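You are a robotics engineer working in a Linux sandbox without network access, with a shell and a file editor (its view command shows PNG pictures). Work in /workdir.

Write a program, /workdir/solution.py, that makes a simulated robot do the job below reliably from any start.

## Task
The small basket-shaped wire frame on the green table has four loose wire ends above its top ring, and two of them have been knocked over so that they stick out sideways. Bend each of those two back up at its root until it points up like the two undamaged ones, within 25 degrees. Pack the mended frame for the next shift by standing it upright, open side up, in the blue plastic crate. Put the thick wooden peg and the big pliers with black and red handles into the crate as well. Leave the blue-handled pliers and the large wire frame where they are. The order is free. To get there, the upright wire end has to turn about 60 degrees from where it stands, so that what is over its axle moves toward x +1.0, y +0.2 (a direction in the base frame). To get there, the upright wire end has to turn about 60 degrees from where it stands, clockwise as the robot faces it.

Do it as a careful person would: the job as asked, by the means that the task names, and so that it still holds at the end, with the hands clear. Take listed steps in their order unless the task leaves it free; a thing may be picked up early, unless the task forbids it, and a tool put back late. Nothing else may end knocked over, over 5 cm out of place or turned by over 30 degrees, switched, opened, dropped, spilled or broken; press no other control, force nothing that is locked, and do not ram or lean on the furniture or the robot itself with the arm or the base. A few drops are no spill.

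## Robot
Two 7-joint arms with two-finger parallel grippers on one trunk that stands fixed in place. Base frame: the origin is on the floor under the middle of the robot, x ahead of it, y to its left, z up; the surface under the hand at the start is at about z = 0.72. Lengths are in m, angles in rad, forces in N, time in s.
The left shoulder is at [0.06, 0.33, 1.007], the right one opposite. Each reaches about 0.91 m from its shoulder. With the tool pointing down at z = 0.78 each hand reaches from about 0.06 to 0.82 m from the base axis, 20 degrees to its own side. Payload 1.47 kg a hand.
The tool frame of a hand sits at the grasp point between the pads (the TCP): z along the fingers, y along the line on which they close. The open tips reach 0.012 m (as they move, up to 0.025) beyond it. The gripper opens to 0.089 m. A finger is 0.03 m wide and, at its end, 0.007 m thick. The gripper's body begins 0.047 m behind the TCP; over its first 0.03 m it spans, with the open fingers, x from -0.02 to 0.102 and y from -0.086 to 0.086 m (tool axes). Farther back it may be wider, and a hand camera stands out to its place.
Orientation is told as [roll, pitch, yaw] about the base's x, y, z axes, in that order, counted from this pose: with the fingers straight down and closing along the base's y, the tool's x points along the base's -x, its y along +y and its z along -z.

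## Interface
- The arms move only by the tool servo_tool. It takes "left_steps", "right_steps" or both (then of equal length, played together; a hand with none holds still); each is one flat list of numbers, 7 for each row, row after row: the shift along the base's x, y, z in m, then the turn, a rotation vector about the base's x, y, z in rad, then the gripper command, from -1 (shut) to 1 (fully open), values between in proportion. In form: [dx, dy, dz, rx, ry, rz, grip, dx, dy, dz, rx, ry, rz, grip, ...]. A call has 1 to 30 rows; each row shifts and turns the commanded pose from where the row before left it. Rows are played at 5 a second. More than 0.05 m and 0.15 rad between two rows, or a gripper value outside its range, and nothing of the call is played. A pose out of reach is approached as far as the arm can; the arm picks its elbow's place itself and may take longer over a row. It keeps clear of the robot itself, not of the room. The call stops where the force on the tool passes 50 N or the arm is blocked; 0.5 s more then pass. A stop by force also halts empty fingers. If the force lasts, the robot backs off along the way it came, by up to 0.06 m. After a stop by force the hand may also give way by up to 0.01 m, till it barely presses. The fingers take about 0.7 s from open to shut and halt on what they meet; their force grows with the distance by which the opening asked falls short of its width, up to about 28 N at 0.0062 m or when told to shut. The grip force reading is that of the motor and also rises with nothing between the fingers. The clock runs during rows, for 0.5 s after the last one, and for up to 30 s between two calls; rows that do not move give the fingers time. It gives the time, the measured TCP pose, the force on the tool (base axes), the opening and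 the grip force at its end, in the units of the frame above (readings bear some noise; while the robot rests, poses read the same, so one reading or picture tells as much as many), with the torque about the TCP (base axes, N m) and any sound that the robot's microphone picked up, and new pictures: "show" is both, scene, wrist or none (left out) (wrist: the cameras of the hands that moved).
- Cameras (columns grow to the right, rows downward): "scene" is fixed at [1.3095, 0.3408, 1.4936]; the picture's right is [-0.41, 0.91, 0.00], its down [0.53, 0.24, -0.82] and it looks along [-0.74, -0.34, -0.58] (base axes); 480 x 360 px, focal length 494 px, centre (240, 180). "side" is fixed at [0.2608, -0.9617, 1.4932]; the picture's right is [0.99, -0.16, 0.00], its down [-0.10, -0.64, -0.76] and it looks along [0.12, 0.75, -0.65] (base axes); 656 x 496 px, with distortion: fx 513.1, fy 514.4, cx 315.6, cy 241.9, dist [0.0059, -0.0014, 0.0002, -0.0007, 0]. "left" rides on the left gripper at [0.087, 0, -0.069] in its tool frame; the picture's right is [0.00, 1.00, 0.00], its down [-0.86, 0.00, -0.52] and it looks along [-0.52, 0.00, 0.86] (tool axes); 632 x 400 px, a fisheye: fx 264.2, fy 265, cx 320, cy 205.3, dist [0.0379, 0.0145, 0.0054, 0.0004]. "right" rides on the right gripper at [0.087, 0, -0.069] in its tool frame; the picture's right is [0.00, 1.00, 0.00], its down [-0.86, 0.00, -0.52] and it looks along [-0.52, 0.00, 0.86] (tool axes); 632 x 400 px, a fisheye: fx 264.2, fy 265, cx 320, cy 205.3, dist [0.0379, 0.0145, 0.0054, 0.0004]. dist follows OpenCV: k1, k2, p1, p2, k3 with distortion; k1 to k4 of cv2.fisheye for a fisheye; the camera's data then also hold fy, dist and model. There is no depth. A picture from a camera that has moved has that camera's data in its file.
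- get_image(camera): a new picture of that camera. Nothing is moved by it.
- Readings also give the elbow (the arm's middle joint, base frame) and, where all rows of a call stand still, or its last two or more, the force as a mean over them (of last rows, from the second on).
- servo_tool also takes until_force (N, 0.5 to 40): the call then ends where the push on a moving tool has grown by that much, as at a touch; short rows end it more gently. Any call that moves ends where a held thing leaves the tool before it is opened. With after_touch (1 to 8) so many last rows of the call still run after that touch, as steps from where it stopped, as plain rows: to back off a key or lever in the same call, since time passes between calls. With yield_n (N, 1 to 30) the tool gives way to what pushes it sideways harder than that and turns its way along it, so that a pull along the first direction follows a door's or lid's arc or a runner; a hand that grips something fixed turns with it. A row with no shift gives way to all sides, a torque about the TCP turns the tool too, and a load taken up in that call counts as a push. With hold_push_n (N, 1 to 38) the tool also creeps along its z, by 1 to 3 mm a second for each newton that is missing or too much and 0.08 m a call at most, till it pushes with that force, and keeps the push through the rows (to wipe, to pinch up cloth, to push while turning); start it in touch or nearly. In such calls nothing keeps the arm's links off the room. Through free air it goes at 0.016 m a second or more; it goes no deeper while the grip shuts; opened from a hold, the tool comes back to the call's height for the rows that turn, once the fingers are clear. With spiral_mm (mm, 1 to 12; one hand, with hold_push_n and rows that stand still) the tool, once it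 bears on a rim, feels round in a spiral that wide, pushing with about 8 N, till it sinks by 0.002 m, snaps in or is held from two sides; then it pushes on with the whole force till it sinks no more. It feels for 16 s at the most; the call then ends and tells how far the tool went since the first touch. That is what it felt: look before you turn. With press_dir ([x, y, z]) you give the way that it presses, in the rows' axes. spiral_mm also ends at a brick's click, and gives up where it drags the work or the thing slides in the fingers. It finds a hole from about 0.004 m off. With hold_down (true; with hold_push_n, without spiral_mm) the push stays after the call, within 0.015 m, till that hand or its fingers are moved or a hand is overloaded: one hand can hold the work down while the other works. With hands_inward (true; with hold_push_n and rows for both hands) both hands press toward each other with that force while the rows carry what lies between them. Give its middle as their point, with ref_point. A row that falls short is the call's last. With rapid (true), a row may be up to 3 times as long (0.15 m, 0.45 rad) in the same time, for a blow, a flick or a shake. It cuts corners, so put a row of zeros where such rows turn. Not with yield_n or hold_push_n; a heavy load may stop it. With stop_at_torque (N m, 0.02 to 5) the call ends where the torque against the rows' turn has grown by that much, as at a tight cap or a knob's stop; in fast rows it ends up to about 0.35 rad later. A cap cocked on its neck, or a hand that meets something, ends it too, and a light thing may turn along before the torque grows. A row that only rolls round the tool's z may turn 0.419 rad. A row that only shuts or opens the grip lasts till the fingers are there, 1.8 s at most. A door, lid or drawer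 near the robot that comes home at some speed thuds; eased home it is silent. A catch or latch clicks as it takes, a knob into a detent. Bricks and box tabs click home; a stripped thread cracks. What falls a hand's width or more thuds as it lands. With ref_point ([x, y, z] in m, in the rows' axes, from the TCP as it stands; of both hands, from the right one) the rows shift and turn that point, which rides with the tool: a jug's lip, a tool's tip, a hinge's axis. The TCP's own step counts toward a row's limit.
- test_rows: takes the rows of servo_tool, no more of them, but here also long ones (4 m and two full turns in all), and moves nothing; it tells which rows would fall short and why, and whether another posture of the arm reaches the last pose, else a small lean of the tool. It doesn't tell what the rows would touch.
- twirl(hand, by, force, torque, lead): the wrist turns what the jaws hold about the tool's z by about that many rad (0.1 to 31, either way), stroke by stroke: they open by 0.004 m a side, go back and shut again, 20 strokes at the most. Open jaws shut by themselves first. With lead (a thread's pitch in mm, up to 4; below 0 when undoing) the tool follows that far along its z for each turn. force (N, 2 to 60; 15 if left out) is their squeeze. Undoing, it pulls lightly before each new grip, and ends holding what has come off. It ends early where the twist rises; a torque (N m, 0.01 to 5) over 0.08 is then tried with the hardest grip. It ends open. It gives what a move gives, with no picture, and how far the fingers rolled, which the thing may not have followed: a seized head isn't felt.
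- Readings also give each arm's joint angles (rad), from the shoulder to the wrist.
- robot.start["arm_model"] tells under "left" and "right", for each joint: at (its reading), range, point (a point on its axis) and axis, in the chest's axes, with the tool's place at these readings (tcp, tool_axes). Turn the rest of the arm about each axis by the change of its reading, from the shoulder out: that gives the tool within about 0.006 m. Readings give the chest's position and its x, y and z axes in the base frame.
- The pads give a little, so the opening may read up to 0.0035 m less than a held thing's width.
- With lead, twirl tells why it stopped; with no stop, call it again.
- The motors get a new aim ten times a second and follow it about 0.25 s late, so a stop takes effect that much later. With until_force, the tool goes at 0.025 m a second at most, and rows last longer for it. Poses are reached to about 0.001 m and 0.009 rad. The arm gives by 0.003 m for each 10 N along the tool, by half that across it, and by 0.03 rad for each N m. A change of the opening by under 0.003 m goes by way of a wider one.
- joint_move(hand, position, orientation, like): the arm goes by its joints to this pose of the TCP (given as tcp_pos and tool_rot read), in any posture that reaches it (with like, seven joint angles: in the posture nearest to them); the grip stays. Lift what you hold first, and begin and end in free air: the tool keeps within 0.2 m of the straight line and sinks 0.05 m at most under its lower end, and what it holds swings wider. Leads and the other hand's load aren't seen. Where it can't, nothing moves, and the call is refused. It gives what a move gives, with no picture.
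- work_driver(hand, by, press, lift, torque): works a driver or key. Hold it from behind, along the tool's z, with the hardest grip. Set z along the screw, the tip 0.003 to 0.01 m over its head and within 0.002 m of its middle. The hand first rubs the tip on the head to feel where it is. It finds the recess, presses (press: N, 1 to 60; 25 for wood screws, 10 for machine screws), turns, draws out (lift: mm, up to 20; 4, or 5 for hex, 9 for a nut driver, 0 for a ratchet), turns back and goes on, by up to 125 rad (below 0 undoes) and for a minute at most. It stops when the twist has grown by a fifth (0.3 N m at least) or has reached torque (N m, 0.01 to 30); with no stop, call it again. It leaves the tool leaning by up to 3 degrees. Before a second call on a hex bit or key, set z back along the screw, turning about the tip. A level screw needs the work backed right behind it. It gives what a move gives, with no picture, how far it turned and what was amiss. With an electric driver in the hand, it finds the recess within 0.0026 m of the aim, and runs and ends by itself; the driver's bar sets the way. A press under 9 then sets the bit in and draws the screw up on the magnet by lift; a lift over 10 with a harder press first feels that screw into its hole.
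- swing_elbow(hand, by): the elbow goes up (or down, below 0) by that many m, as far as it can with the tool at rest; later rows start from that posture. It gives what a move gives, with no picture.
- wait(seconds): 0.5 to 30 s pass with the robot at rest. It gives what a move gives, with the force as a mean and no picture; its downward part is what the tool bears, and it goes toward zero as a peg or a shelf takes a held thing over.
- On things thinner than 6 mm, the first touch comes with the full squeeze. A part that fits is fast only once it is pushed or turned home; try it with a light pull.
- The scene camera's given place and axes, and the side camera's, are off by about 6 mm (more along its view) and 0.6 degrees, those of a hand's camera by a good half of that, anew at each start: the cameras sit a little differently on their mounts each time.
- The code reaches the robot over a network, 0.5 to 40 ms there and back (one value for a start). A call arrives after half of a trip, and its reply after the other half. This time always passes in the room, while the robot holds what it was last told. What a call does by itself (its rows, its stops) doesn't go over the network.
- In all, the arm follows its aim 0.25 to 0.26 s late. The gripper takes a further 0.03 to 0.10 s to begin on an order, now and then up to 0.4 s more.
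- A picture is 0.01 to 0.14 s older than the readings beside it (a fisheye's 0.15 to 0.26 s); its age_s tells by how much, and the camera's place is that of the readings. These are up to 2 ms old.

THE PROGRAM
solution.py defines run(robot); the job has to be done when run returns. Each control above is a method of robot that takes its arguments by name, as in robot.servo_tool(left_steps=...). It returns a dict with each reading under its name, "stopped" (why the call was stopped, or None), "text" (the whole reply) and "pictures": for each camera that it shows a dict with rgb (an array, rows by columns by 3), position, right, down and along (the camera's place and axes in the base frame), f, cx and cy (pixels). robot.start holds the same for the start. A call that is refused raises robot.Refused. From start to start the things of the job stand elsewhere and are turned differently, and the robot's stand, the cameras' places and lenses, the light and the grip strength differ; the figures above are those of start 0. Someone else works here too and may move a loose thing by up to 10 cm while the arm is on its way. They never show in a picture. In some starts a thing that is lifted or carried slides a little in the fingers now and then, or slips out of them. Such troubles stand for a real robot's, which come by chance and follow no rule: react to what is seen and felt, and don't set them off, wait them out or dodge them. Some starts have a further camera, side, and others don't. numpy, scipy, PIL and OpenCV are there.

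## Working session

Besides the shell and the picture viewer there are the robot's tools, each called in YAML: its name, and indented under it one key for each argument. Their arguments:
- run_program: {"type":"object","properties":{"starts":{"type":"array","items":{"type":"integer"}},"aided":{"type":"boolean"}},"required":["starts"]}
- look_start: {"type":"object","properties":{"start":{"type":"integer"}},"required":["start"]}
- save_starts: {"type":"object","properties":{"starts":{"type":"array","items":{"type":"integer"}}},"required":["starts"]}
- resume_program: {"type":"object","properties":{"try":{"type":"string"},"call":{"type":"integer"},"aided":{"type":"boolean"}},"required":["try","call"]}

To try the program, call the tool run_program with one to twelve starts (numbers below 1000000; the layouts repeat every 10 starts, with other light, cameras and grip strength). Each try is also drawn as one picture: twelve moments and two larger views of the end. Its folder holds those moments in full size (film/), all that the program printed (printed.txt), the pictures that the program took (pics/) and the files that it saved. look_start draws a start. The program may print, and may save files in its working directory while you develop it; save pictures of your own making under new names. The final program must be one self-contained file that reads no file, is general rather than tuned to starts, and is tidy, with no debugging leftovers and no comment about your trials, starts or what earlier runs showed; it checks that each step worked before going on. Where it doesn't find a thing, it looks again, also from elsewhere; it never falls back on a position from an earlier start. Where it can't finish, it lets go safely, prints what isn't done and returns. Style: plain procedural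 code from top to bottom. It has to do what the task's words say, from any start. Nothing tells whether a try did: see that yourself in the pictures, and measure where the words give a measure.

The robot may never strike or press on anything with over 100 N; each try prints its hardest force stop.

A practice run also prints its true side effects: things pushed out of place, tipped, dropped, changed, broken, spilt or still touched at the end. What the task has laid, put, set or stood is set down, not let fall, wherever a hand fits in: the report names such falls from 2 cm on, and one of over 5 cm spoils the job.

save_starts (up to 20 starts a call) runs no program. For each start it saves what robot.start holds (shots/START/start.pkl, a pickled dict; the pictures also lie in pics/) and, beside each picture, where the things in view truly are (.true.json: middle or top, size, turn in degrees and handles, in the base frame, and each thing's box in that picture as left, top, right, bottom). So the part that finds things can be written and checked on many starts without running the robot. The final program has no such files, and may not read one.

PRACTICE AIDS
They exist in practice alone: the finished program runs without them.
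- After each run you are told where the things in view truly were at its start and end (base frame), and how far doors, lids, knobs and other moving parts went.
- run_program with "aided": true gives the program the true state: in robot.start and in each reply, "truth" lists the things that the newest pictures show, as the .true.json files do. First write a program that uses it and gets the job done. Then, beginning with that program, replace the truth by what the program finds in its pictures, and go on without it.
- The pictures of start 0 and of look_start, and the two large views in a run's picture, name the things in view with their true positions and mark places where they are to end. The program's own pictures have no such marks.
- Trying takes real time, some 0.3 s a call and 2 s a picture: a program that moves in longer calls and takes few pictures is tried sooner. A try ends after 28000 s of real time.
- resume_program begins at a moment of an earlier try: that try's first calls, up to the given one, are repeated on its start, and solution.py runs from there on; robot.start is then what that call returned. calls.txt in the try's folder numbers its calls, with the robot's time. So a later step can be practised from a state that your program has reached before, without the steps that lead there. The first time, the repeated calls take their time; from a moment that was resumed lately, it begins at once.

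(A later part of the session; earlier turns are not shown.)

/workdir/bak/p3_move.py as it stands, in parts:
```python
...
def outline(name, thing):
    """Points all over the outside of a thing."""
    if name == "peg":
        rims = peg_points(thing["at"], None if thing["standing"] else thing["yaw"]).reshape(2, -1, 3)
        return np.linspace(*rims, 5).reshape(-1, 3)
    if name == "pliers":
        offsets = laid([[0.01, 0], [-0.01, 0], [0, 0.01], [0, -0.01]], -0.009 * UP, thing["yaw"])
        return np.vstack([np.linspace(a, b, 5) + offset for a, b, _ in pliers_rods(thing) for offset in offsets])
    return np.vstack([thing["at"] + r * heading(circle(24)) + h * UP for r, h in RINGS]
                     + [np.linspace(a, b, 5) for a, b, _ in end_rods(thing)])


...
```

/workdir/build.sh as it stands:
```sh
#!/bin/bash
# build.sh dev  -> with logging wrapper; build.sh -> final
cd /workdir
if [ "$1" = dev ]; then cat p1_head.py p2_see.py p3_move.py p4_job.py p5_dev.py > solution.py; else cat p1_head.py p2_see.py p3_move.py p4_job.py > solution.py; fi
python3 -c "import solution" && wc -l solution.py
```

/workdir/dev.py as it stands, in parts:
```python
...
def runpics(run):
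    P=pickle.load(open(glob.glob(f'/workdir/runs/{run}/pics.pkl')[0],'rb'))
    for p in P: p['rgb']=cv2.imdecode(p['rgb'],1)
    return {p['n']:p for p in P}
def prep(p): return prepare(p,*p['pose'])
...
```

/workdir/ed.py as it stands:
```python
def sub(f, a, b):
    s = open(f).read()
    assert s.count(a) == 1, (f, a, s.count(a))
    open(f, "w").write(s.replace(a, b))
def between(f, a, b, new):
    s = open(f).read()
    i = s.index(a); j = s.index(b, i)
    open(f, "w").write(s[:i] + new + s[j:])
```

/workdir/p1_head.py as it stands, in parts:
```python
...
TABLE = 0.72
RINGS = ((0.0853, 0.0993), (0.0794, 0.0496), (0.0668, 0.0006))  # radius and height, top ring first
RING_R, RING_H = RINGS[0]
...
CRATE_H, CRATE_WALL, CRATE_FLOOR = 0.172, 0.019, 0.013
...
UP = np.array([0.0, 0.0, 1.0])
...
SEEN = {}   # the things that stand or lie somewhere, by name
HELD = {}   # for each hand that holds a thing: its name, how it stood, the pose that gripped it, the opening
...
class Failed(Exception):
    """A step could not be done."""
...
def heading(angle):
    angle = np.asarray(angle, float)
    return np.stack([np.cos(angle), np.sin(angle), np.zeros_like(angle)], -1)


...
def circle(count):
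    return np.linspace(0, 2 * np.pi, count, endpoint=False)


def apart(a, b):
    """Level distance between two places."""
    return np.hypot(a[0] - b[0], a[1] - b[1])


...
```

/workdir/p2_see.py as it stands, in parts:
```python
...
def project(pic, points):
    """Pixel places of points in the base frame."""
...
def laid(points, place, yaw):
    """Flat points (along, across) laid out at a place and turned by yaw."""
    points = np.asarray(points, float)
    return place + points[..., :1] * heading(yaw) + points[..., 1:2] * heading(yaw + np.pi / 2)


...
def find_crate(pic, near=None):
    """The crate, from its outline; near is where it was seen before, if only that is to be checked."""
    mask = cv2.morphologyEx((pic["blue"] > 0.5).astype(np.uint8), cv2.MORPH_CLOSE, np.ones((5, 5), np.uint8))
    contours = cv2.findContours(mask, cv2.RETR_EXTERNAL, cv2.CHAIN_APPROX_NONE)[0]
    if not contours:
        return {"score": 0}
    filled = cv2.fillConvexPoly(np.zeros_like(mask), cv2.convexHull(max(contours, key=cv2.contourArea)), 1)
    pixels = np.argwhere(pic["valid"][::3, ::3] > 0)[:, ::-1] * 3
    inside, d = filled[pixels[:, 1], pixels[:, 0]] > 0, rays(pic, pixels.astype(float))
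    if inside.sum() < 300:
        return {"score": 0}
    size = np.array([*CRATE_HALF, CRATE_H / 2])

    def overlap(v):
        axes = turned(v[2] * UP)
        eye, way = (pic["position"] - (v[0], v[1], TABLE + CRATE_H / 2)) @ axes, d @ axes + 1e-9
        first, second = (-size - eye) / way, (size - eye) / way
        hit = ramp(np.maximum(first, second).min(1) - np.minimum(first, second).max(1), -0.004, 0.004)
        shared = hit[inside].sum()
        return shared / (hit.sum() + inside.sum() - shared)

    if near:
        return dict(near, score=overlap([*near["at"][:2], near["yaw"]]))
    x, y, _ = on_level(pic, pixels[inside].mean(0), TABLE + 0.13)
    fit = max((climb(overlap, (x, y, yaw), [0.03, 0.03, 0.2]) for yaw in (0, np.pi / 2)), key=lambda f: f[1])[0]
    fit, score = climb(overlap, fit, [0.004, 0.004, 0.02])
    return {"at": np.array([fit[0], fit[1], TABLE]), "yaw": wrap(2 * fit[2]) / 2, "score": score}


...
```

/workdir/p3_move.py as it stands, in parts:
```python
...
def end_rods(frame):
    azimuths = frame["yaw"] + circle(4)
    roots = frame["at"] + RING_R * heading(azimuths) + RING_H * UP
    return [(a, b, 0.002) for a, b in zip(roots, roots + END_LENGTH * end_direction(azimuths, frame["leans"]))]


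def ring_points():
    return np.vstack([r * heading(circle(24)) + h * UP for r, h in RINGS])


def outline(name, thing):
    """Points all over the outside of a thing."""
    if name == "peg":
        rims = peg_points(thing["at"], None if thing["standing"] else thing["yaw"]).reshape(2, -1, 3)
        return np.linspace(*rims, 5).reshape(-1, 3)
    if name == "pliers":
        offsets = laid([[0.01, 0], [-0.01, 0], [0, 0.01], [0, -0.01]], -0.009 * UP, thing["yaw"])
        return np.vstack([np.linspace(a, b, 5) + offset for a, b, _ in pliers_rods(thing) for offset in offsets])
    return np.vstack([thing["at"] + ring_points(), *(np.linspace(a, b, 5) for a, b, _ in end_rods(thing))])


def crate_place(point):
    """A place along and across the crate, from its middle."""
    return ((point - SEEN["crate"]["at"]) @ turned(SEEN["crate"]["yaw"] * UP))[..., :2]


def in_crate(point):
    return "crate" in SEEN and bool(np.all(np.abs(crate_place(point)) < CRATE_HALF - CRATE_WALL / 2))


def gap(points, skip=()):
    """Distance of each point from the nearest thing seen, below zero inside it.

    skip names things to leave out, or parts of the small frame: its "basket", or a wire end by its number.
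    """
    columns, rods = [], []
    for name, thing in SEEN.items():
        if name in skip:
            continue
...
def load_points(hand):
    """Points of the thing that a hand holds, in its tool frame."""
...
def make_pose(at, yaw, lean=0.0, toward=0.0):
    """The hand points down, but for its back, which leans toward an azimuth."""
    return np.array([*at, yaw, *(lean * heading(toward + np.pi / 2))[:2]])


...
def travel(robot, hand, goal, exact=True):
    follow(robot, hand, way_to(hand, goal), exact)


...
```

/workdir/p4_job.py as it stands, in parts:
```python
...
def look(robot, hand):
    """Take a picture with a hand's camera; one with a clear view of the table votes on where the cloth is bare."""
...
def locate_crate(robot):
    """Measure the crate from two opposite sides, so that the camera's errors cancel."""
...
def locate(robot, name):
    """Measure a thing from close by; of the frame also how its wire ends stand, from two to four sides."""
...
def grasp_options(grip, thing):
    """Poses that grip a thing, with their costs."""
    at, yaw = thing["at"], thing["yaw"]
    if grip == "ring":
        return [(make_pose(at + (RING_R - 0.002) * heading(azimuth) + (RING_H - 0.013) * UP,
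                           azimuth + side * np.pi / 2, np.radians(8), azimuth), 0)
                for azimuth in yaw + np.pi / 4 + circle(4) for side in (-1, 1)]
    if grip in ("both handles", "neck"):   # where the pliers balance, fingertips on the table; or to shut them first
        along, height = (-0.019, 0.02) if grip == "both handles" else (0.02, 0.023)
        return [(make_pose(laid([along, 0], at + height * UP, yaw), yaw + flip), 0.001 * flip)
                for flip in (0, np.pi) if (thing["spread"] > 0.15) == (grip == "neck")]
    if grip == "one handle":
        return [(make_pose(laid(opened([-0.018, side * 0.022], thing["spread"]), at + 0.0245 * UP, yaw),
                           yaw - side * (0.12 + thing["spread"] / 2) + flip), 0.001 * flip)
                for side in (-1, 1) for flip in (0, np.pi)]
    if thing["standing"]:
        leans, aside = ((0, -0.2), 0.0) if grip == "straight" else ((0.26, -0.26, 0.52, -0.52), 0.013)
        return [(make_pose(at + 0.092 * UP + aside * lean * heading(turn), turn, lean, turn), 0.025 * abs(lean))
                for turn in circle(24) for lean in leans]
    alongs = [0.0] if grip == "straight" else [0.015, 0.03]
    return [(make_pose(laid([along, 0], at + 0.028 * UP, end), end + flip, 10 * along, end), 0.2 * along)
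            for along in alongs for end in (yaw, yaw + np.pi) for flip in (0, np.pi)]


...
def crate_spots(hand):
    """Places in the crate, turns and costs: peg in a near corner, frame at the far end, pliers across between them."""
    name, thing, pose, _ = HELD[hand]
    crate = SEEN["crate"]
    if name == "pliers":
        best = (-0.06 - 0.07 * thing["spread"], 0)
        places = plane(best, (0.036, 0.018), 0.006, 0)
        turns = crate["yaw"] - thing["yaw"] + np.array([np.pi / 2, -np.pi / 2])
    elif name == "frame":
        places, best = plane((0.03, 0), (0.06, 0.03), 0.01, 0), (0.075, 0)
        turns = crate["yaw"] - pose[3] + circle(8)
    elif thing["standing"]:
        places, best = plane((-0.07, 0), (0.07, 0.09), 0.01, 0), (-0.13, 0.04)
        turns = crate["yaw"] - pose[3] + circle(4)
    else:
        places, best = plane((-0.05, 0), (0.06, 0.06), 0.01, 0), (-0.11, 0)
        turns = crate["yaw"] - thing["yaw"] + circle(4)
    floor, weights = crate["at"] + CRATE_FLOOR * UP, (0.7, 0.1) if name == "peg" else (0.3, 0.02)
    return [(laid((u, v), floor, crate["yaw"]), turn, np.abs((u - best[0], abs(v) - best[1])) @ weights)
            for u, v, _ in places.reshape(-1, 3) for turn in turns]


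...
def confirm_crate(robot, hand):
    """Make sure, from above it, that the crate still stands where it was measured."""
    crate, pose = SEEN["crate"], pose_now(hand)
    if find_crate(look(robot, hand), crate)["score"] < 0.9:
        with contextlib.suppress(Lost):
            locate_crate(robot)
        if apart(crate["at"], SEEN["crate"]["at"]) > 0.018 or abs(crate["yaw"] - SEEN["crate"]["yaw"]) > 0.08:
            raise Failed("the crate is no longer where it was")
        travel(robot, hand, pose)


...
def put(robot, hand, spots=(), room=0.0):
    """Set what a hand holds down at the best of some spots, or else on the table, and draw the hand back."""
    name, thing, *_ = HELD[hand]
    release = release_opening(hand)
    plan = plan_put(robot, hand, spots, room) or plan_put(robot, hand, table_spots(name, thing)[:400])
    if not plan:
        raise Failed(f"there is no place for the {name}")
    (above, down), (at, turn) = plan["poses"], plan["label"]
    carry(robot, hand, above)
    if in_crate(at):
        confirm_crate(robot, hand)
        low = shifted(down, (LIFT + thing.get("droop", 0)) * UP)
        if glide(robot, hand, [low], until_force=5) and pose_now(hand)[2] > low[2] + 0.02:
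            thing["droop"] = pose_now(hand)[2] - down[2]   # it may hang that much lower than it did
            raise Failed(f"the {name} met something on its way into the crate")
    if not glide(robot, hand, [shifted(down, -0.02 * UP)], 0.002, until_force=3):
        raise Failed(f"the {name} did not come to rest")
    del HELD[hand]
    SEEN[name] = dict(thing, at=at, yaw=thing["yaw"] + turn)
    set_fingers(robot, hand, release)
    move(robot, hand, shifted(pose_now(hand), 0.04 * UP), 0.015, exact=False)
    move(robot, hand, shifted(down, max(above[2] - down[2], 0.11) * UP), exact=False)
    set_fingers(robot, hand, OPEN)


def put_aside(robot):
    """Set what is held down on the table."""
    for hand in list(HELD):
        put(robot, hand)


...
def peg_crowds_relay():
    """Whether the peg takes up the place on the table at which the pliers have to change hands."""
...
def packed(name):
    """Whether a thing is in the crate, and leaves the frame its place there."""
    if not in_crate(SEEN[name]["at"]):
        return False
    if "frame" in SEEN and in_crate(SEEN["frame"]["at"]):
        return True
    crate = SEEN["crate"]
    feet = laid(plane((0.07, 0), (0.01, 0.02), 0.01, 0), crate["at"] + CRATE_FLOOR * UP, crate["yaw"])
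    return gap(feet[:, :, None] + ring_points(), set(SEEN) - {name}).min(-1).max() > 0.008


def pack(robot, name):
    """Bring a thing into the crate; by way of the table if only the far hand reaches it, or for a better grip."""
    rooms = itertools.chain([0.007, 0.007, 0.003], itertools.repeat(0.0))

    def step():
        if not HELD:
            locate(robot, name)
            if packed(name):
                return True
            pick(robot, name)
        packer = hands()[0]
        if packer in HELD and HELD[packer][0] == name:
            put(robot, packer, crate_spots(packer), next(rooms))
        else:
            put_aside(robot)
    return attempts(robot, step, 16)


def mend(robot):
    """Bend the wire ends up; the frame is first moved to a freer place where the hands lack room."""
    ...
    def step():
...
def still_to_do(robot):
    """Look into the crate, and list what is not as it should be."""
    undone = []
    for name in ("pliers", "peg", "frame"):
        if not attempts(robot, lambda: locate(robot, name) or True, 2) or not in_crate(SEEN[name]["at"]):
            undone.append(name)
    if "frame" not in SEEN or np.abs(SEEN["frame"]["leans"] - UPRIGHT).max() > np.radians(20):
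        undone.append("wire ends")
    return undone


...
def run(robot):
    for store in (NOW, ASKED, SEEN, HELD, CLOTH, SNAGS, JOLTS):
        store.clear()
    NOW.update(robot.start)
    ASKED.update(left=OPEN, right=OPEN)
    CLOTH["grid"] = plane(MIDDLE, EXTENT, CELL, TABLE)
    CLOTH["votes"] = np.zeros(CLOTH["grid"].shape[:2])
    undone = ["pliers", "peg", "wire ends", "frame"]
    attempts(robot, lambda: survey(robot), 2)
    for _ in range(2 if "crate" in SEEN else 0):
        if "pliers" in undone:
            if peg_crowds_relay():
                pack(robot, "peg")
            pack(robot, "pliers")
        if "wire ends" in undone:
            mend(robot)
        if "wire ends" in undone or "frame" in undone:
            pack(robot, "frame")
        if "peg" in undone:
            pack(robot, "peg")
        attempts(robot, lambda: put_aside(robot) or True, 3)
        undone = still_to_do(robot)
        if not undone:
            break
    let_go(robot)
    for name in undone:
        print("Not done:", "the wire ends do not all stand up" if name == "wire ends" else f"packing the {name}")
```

```bash
cd /workdir && grep -n "find_crate" runs/035_start65/log.txt | head -12 | cut -c1-100; cat dev.py; cat > t30.py <<'E'
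exec(open('/workdir/dev.py').read())
import sys
P=runpics(sys.argv[1]); ims=[]
for n in map(int,sys.argv[2:]):
    p=P[n]
    im=p['rgb'][...,::-1].copy()
    mask = cv2.morphologyEx((p["blue"] > 0.5).astype(np.uint8), cv2.MORPH_CLOSE, np.ones((5, 5), np.uint8))
    m=np.dstack([mask*255,p['valid']*80,mask*0]).astype(np.uint8)
    cs=cv2.findContours(mask, cv2.RETR_EXTERNAL, cv2.CHAIN_APPROX_NONE)[0]
    cv2.polylines(m,[cv2.convexHull(max(cs,key=cv2.contourArea))],True,(0,0,255),2)
    ims.append(np.hstack([im,m]))
cv2.imwrite('v/m.png',np.vstack(ims))
E
python3 t30.py 035_start65 136 140 144
```

```text
2:[6] #4 find_crate [0.712 0.236 0.72 ] 0.96  (0.3s)
4:[24] #13 find_crate [0.712 0.229 0.72 ] 0.99  (0.2s)
6:[32] #17 find_crate [0.708 0.236 0.72 ] 0.98  (0.2s)
27:[89] #51 find_crate [0.71  0.232 0.72 ] 0.98 check (0.0s)
73:[245] #136 find_crate [0.71  0.232 0.72 ] 0.60 check (0.0s)
75:[248] #140 find_crate [0.753 0.181 0.72 ] 0.92  (0.2s)
77:[255] #144 find_crate [0.724 0.274 0.72 ] 0.69  (0.2s)
79:[260] #148 find_crate [0.775 0.165 0.72 ] 0.91  (0.3s)
84:[264] #152 find_crate [0.764 0.173 0.72 ] 0.48 check (0.0s)
86:[268] #156 find_crate [0.764 0.275 0.72 ] 0.91  (0.2s)
88:[274] #160 find_crate [0.713 0.195 0.72 ] 0.75  (0.2s)
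90:[279] #164 find_crate [0.791 0.28  0.72 ] 0.91  (0.3s)
import pickle, time, glob, json
exec(open('/workdir/p1_head.py').read()); exec(open('/workdir/p2_see.py').read())
def data(s):
    D=pickle.load(open(f'/workdir/runs/006_start{s}/pics.pkl','rb'))
    D['pics']=[prepare(p,*p['pose'],0.089) for p in D['pics']]
    return D
exec(open('/workdir/p3_move.py').read()); exec(open('/workdir/p4_job.py').read())
np.set_printoptions(suppress=True,linewidth=200)
def runpics(run):
    P=pickle.load(open(glob.glob(f'/workdir/runs/{run}/pics.pkl')[0],'rb'))
    for p in P: p['rgb']=cv2.imdecode(p['rgb'],1)
    return {p['n']:p for p in P}
def prep(p): return prepare(p,*p['pose'])
def sheet(ims,cols=3,scale=1.0,labels=None):
    ims=[cv2.resize(np.ascontiguousarray(i[:,:,::-1]),(632,400)) for i in ims]
    for i,l in zip(ims,labels or []): cv2.putText(i,str(l),(4,20),0,0.7,(0,255,255),2)
    while len(ims)%cols: ims.append(np.zeros_like(ims[0]))
    cv2.imwrite('/workdir/v/m.png',cv2.resize(np.vstack([np.hstack(ims[i:i+cols]) for i in range(0,len(ims),cols)]),None,fx=scale,fy=scale,interpolation=cv2.INTER_AREA))
def true_leans(p, frame):
    """leans (deg) of the ends in the order of frame['yaw'], from the truth of one picture (nan if not listed)"""
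    T={t['name']:t for t in p['truth']}
    out=np.full(4,np.nan)
    c=frame['at']
    for t in p['truth']:
        if t['name'] in('upright wire end','upright wire end middle','upright wire end tip'):
            pv=np.array(t['pivot'])-c; ce=np.array(t['centre'])-c
            i=int(np.round((np.arctan2(pv[1],pv[0])-frame['yaw'])/(np.pi/2)))%4
            if t['name']=='upright wire end': out[i]=3.5-t['now']
            elif np.isnan(out[i]):
                d=ce-pv; out[i]=np.degrees(np.arctan2(d@heading(frame['yaw']+i*np.pi/2),d[2]))
    return outTraceback (most recent call last):
  File "/workdir/t30.py", line 7, in <module>
    mask = cv2.morphologyEx((p["blue"] > 0.5).astype(np.uint8), cv2.MORPH_CLOSE, np.ones((5, 5), np.uint8))
                             ~^^^^^^^^
KeyError: 'blue'
```

View /workdir/v/m.png

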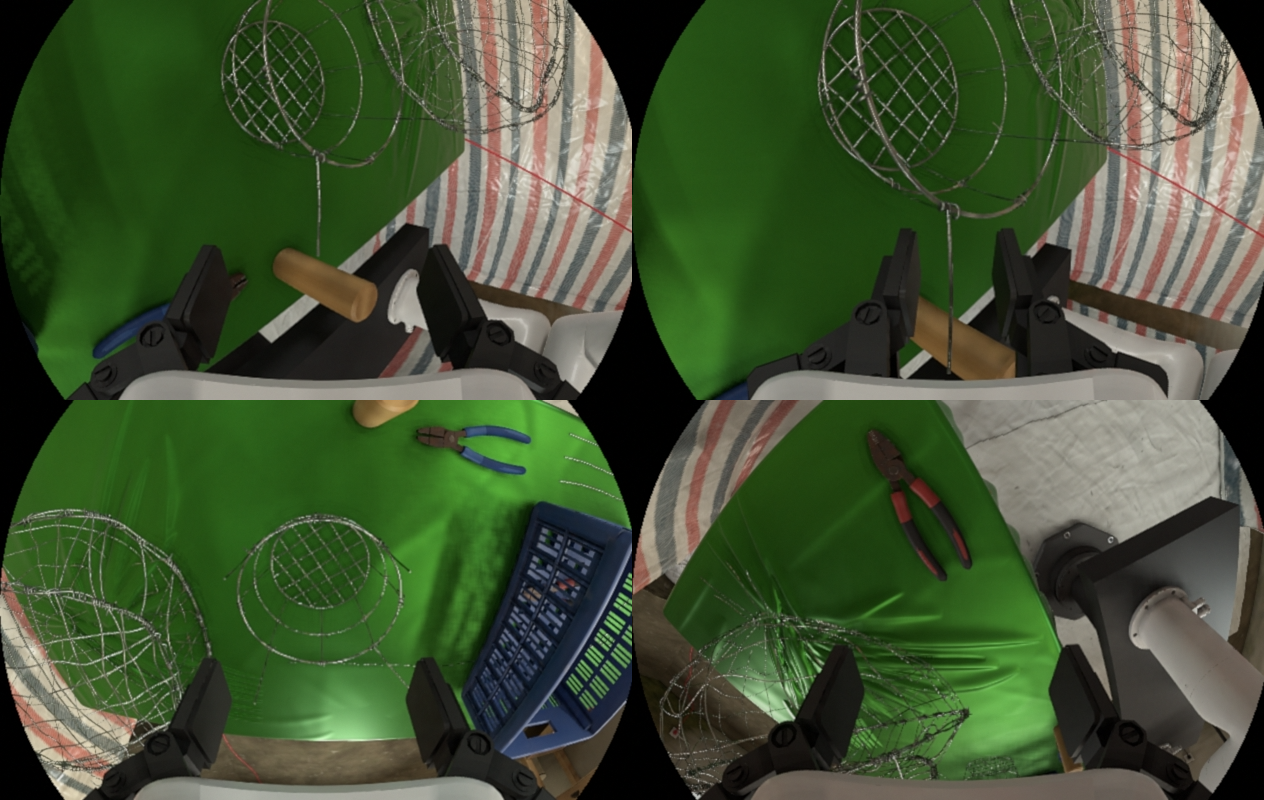

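```bash
cd /workdir && cat >> dev.py <<'E'
def prep_held(p):
    """as look() does"""
    pic=prep(p); hand=p['hand']; HELD.clear(); HELD.update(p['held'])
    if hand in HELD and HELD[hand][0]=='frame': pic["blue"] = cv2.morphologyEx(pic["blue"], cv2.MORPH_CLOSE, np.ones((21, 21), np.uint8))
    elif hand in HELD:
        load = project(pic, p['pose'][0] + load_points(hand) @ p['pose'][1].T)
        cv2.fillConvexPoly(pic["valid"], cv2.convexHull(load.astype(np.int32)), 0)
    return pic
E
sed -i 's/p=P\[n\]/p=prep_held(P[n])/' t30.py && python3 t30.py 035_start65 136 140 144
```

```text
(no output)
```

View /workdir/v/m.png

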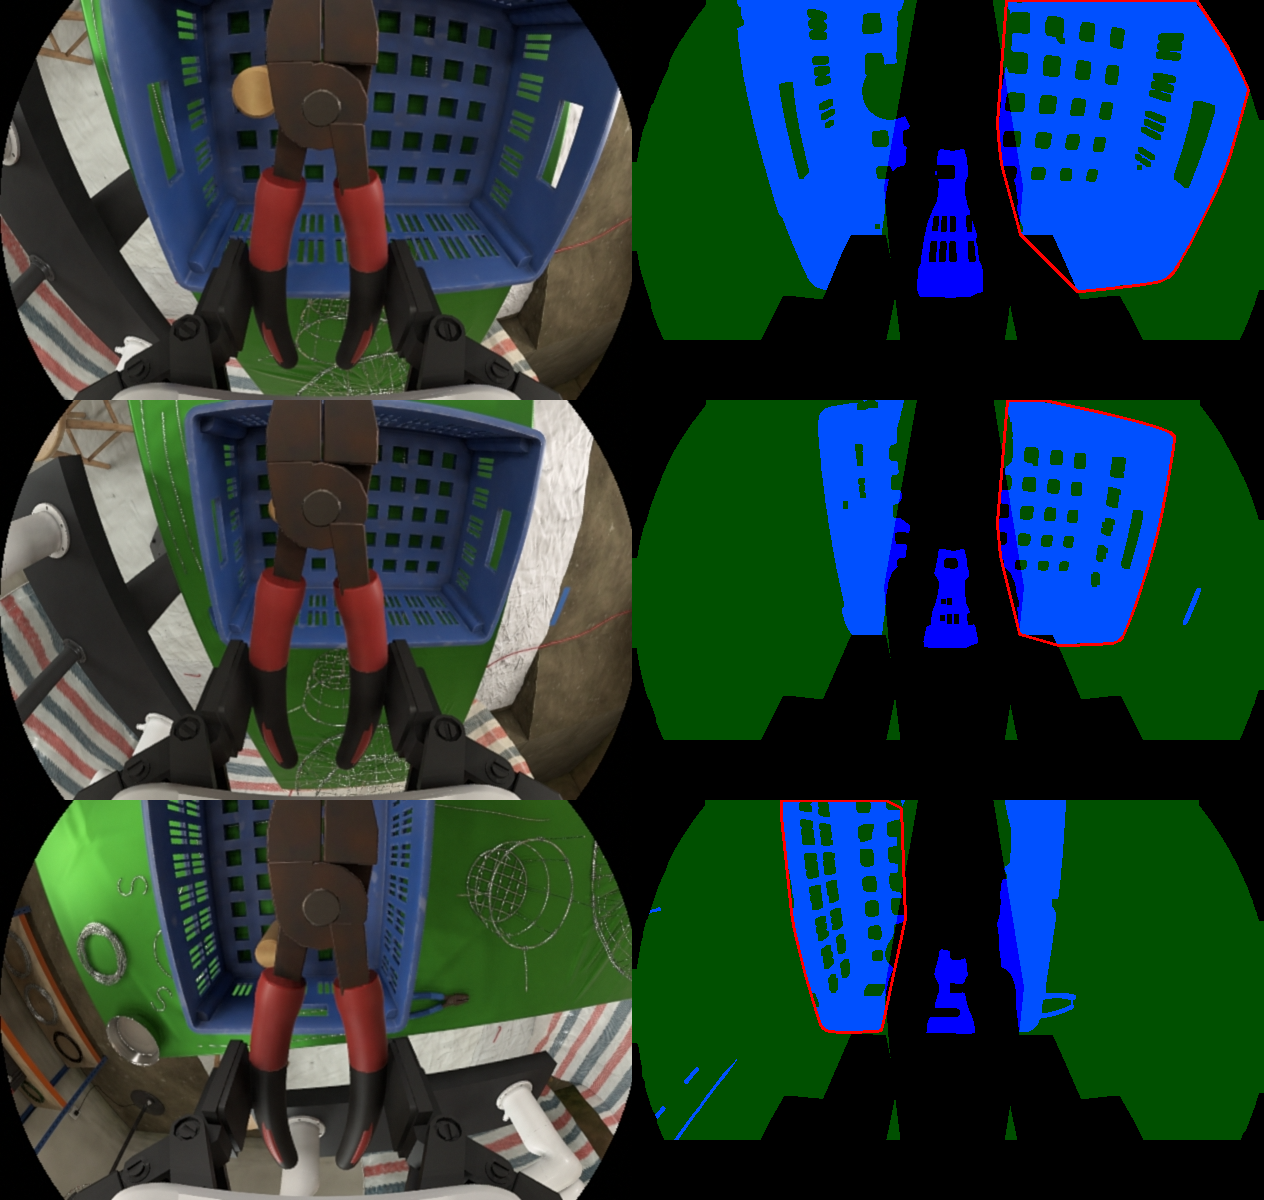

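```bash
cd /workdir && cp p2_see.py bak/p2_see_035.py && python3 - <<'E'
from ed import *
f='p2_see.py'
sub(f,'''    filled = cv2.fillConvexPoly(np.zeros_like(mask), cv2.convexHull(max(contours, key=cv2.contourArea)), 1)
''','''    areas = [cv2.contourArea(contour) for contour in contours]
    pieces = [piece for piece, area in zip(contours, areas) if area >= 0.08 * max(areas)]   # a load may cut it up
    filled = cv2.fillConvexPoly(np.zeros_like(mask), cv2.convexHull(np.vstack(pieces)), 1)
''')
f='p3_move.py'
sub(f,'''    return np.vstack([thing["at"] + ring_points(), *(np.linspace(a, b, 5) for a, b, _ in end_rods(thing))])
''','''    return np.vstack([thing["at"] + r * heading(circle(24)) + h * UP for r, h in RINGS]
                     + [np.linspace(a, b, 5) for a, b, _ in end_rods(thing)])
''')
sub(f,'''def ring_points():
    return np.vstack([r * heading(circle(24)) + h * UP for r, h in RINGS])


''','')
f='p4_job.py'
between(f,'''    crate = SEEN["crate"]
    feet = laid(''','''

def pack(''','''    points = outline(name, SEEN[name])
    needed = np.interp(points[:, 2] - TABLE - CRATE_FLOOR, (0, RING_H), (RINGS[-1][0], RING_R)) + 0.01
    return any(np.all(apart(crate_place(points).T, (0.08, v)) > needed) for v in (-0.02, 0, 0.02))
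''')
sub(f,'make_pose(at + 0.092 * UP + aside','make_pose(at + 0.096 * UP + aside')
E
cat > t31.py <<'E'
exec(open('/workdir/dev.py').read())
import sys
old={}; exec(open('/workdir/p1_head.py').read()+open('/workdir/bak/p2_see_035.py').read(),old)
for run in sys.argv[1:]:
  for d in sorted(glob.glob(f'/workdir/runs/{run}_start*/pics.pkl')):
    r=d.split('/')[-2]; P=runpics(r); ns=sorted(P); ref=[P[n]['seen']['crate'] for n in ns if 'frame' in P[n]['seen'] and 'crate' in P[n]['seen'] and 'pliers' in P[n]['seen']]
    ref=P[ns[min(6,len(ns)-1)]]['seen']['crate'] if r.startswith('035') else P[ns[-1]]['seen']['crate']
    SEEN.clear(); SEEN['crate']=ref; out=[]; low=[]
    for n in ns:
        p=P[n]
        if 'pose' not in p or p['pose'][0][2]<.96 or not (n<8 or (in_crate(p['pose'][0]) and (p['held'] or p['pose'][0][2]>1.09))): continue
        pic=prep_held(p); a=old['find_crate'](pic,ref)['score']; b=find_crate(pic,ref)['score']
        if n>=8: low.append(b)
        if abs(a-b)>.005: out.append(f"{n}{list(p['held'].values())[0][0][:3] if p['held'] else ''} {a:.2f}>{b:.2f}")
    print(r,'min %.2f of %d'%(min(low),len(low)),' '.join(out[:14]))
E
python3 t31.py 035 030 027 026
```

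```text
035_start65 min 0.90 of 40 136pli 0.60>0.99 140pli 0.65>0.97 144pli 0.65>0.90 148pli 0.78>0.97 152pli 0.51>0.91 156pli 0.80>0.97 160pli 0.69>0.97 164pli 0.80>0.97 168pli 0.52>0.98 172pli 0.67>0.96 176pli 0.66>0.96 180pli 0.84>0.97 184pli 0.59>0.93 189pli 0.93>0.94
030_start32 min 0.95 of 5 
030_start33 min 0.96 of 5 
030_start36 min 0.96 of 5 
030_start38 min 0.94 of 7 
030_start41 min 0.95 of 5 
030_start44 min 0.95 of 5 
030_start45 min 0.94 of 5 
030_start47 min 0.95 of 5 
027_start31 min 0.98 of 5 
027_start32 min 0.95 of 18 
027_start33 min 0.97 of 3 
027_start34 min 0.95 of 5 
027_start35 min 0.97 of 5 
027_start36 min 0.96 of 6 
027_start37 min 0.96 of 5 
027_start38 min 0.94 of 7 
027_start39 min 0.95 of 5 
027_start40 min 0.97 of 5 
026_start11 min 0.81 of 6 
026_start12 min 0.90 of 9 51pli 0.62>0.98 55pli 0.48>0.96 60pli 0.49>0.98 64pli 0.51>0.98 68pli 0.53>0.90
```

```bash
cd /workdir && cat > t32.py <<'E'
exec(open('/workdir/dev.py').read())
import sys
src=open('/workdir/p2_see.py').read()
a='''    contours = cv2.findContours(mask, cv2.RETR_EXTERNAL, cv2.CHAIN_APPROX_NONE)[0]
    if not contours:'''
b='''    mask = cv2.morphologyEx(ndimage.binary_fill_holes(mask).astype(np.uint8), cv2.MORPH_OPEN, cv2.getStructuringElement(cv2.MORPH_ELLIPSE,(K, K)))
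'''+a
new={}; exec(open('/workdir/p1_head.py').read()+src.replace(a,b),new); new['K']=11
TR={0:(.681,.259),1:(.681,.359),2:(.631,.309),3:(.581,.309),4:(.581,.309),5:(.711,.233),6:(.581,.359),7:(.631,.309),8:(.581,.309),9:(.631,.309)}
E=[]
for run in sys.argv[1:]:
  for d in sorted(glob.glob(f'/workdir/runs/{run}/pics.pkl')):
    r=d.split('/')[-2]; P=runpics(r); ns=sorted(P); L=int(r[-1])
    ref={'at':np.array([*TR[L],.72]),'yaw':np.radians(-7 if L==5 else 0)}
    SEEN.clear(); SEEN['crate']=ref; out=[]
    for n in ns:
        p=P[n]
        if 'pose' not in p or p['pose'][0][2]<.96 or n>230 and r.startswith('035') or not (n<8 or (in_crate(p['pose'][0]) and (p['held'] or p['pose'][0][2]>1.09))): continue
        pic=prep_held(p); a=find_crate(pic,ref)['score']; b=new['find_crate'](pic,ref)['score']
        if p['pose'][0][2]>1.09:
            fa,fb=find_crate(pic),new['find_crate'](pic); e=[apart(f['at'],ref['at']) for f in (fa,fb)]; E.append([bool(p['held']),n<8,*e])
        if abs(a-b)>.01 or b<.92: out.append(f"{n}{list(p['held'].values())[0][0][:3] if p['held'] else ''} {a:.2f}>{b:.2f}")
    print(r,' '.join(out[:14]))
E=np.array(E)
for h,s in ((0,0),(0,1),(1,0)):
    m=(E[:,0]==h)&(E[:,1]==s); print('held',h,'survey',s,m.sum(),'mean',E[m,2:].mean(0).round(4),'max',E[m,2:].max(0).round(4))
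E
python3 t32.py '035*' '030*' '026*' '027_start3[4-9]'
```

```text
035_start65 144pli 0.90>0.91 152pli 0.90>0.96 160pli 0.97>0.95 184pli 0.93>0.96 193pli 0.90>0.90 197pli 0.89>0.90 205pli 0.96>0.98
030_start32 
030_start33 
030_start36 
030_start38 20 0.95>0.94 269peg 0.95>0.97
030_start41 304peg 0.95>0.97
030_start44 259peg 0.95>0.96
030_start45 90peg 0.94>0.97
030_start47 278peg 0.95>0.99
026_start11 232peg 0.78>0.92
026_start12 55pli 0.95>0.97 68pli 0.89>0.90 194fra 0.96>0.99
027_start34 233peg 0.95>0.98
027_start35 
027_start36 
027_start37 265peg 0.96>0.98
027_start38 267 0.95>0.94
027_start39 262peg 0.94>0.97
held 0 survey 0 38 mean [0.0052 0.0055] max [0.0113 0.0118]
held 0 survey 1 17 mean [0.0041 0.0042] max [0.0091 0.0102]
held 1 survey 0 20 mean [0.0055 0.0052] max [0.0144 0.0128]
```

```bash
cd /workdir && python3 - <<'E'
from ed import *
f='p2_see.py'
sub(f,'''    contours = cv2.findContours(mask, cv2.RETR_EXTERNAL, cv2.CHAIN_APPROX_NONE)[0]
''','''    disc = cv2.getStructuringElement(cv2.MORPH_ELLIPSE, (11, 11))
    mask = cv2.morphologyEx(ndimage.binary_fill_holes(mask).astype(np.uint8), cv2.MORPH_OPEN, disc)
    contours = cv2.findContours(mask, cv2.RETR_EXTERNAL, cv2.CHAIN_APPROX_NONE)[0]
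''')
f='p4_job.py'
sub(f,'''            raise Failed("the crate is no longer where it was")
        travel(robot, hand, pose)
''','''            SEEN["crate"]["doubted"] = True
            raise Failed("the pictures no longer show the crate in place")
        SEEN["crate"] = crate
        travel(robot, hand, pose)
''')
sub(f,'''            raise Failed(f"the {name} met something on its way into the crate")
''','''            SEEN["crate"]["doubted"] = True
            raise Failed(f"the {name} met something on the way into the crate")
''')
sub(f,'''    def step():
        if not HELD:
            locate(robot, name)
            if packed(name):
''','''    def step():
        if "doubted" in SEEN["crate"]:
            put_aside(robot)
            locate_crate(robot)
        if not HELD:
            locate(robot, name)
            if packed(name):
''')
sub(f,'''        if "pliers" in undone:
            if peg_crowds_relay():
                pack(robot, "peg")
            pack(robot, "pliers")
        if "wire ends" in undone:
            mend(robot)
''','''        if "pliers" in undone and peg_crowds_relay():
            pack(robot, "peg")
        pliers_packed = "pliers" not in undone or pack(robot, "pliers")
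        if "wire ends" in undone:
            mend(robot)
        if not pliers_packed:   # once the frame is in the crate, a hand has little room beside it
            pack(robot, "pliers")
''')
E
./build.sh dev && python3 - <<'E'
import numpy as np, solution as S
S.SEEN['crate']={'at':np.array([.6,.3,.72]),'yaw':0.0}
for u in (-.036,-.024,-.018,-.012,-.006,0,.01):
    r=[]
    for spread in (0,.1,.55):
        S.SEEN['pliers']={'at':np.array([.6+u,.3,.733]),'yaw':np.pi/2,'spread':spread}
        r.append(bool(S.packed('pliers')))
    print(u,r)
for u,v in ((-.05,0),(-.03,0),(-.02,.1),(0,.1),(.1,0)):
    S.SEEN['peg']={'at':np.array([.6+u,.3+v,.733]),'yaw':0,'standing':True}; print('peg',u,v,S.packed('peg'))
E
timeout 500 python3 t15.py 0 5 1 2>&1 | tail -9
```

```text
1495 solution.py
-0.036 [True, True, False]
-0.024 [True, False, False]
-0.018 [False, False, False]
-0.012 [False, False, False]
-0.006 [False, False, False]
0 [False, False, False]
0.01 [False, False, False]
peg -0.05 0 True
peg -0.03 0 False
peg -0.02 0.1 True
peg 0 0.1 True
peg 0.1 0 False
L0 | peg l str 0.025 > C[-0.13 -0.03] r0.013 zmax 0.24 turn 1.8 1s | pli r one 0.008 > [ 0.43 -0.26] r0.025 zmax 0.04 turn 0.0 0s | pli l bot 0.025 > C[-0.05  0.  ] r0.006 zmax 0.24 turn 0.1 0s
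   spots 12 2s | fra l rin 0.012 > [ 0.57 -0.2 ] r0.025 zmax 0.04 turn 0.3 0s [[('l', 0.02, (0.024))], [('r', (0.017), (0.057))]]
   | fra l rin 0.009 > C[0.07 0.02] r0.025 zmax 0.22 turn 0.2 0s
L5 | peg l str 0.025 > C[-0.13 -0.03] r0.013 zmax 0.24 turn 1.7 1s | pli r one 0.023 > [ 0.43 -0.24] r0.025 zmax 0.04 turn 2.8 1s | pli l bot 0.025 > C[-0.05 -0.  ] r0.006 zmax 0.24 turn 2.7 1s
   spots 12 3s | fra l rin 0.014 > [ 0.57 -0.18] r0.025 zmax 0.04 turn 0.7 0s [[('l', 0.02, (0.026))], [('r', (0.017), (0.052))]]
   | fra l rin 0.009 > C[0.07 0.02] r0.025 zmax 0.22 turn 0.0 0s
L1 | pli r bot 0.018 > [ 0.49 -0.16] r0.025 zmax 0.04 turn 0.0 1s | pli l bot 0.025 > C[-0.06  0.01] r0.014 zmax 0.24 turn 0.1 1s
   spots 12 1s | fra l rin 0.012 > [ 0.55 -0.12] r0.025 zmax 0.04 turn 0.7 0s [[('r', 0.02, (0.058))], [('l', 0.02, (0.019))]]
   | fra l rin 0.009 > C[0.07 0.  ] r0.025 zmax 0.22 turn 0.3 0s | peg l asl 0.025 > C[-0.12 -0.04] r0.002 zmax 0.24 turn 1.1 1s
```

```bash
cd /workdir && python3 - <<'E'
from ed import *
f='p4_job.py'
sub(f,'''(RINGS[-1][0], RING_R)) + 0.01
''','''(RINGS[-1][0], RING_R)) + 0.007
''')
sub(f,'''    floor, weights = crate["at"] + CRATE_FLOOR * UP, (0.7, 0.1) if name == "peg" else (0.3, 0.02)
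''','''    weights = (0.7, 0.5) if name == "peg" and not seen_in_crate("pliers") else (0.3, 0.02)
    floor = crate["at"] + CRATE_FLOOR * UP
''')
sub(f,'''    if not in_crate(SEEN[name]["at"]):
        return False
    if "frame" in SEEN and in_crate(SEEN["frame"]["at"]):
        return True
''','''    if not seen_in_crate(name):
        return False
    if seen_in_crate("frame"):
        return True
''')
sub(f,'''or not in_crate(SEEN[name]["at"]):
            undone''','''or not seen_in_crate(name):
            undone''')
sub('p3_move.py','''def gap(points, skip=()):''','''def seen_in_crate(name):
    return name in SEEN and in_crate(SEEN[name]["at"])


def gap(points, skip=()):''')
E
./build.sh dev; timeout 560 python3 t15.py 0 5 3 6 2>&1 | tail -12 | grep -v spots
```

```text
1500 solution.py
L0 | peg l str 0.025 > C[-0.13 -0.04] r0.009 zmax 0.24 turn 1.8 1s | pli r one 0.008 > [ 0.43 -0.26] r0.025 zmax 0.04 turn 0.0 0s | pli l bot 0.025 > C[-0.05 -0.01] r0.012 zmax 0.24 turn 0.1 0s
   | fra l rin 0.009 > C[ 0.07 -0.  ] r0.022 zmax 0.22 turn 0.2 0s
L5 | peg l str 0.025 > C[-0.13 -0.04] r0.009 zmax 0.24 turn 1.7 1s | pli r one 0.023 > [ 0.43 -0.24] r0.025 zmax 0.04 turn 2.8 1s | pli l bot 0.025 > C[-0.05 -0.01] r0.012 zmax 0.24 turn 2.7 1s
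   | fra l rin 0.009 > C[ 0.07 -0.  ] r0.022 zmax 0.22 turn 0.0 0s
L3 | pli r one 0.025 > [ 0.41 -0.22] r0.025 zmax 0.04 turn 0.7 0s | pli l bot 0.025 > C[-0.06 -0.01] r0.014 zmax 0.24 turn 0.2 0s
   | fra l rin 0.009 > C[ 0.07 -0.  ] r0.025 zmax 0.22 turn 3.2 0s | peg l str 0.025 > C[-0.13 -0.02] r0.022 zmax 0.24 turn 2.1 1s
L6 | pli l bot 0.025 > C[-0.06 -0.01] r0.014 zmax 0.24 turn 0.0 1s
   | fra l rin 0.009 > C[0.07 0.  ] r0.025 zmax 0.22 turn 0.0 1s | peg l str 0.025 > C[-0.13 -0.03] r0.013 zmax 0.24 turn 1.6 1s
```

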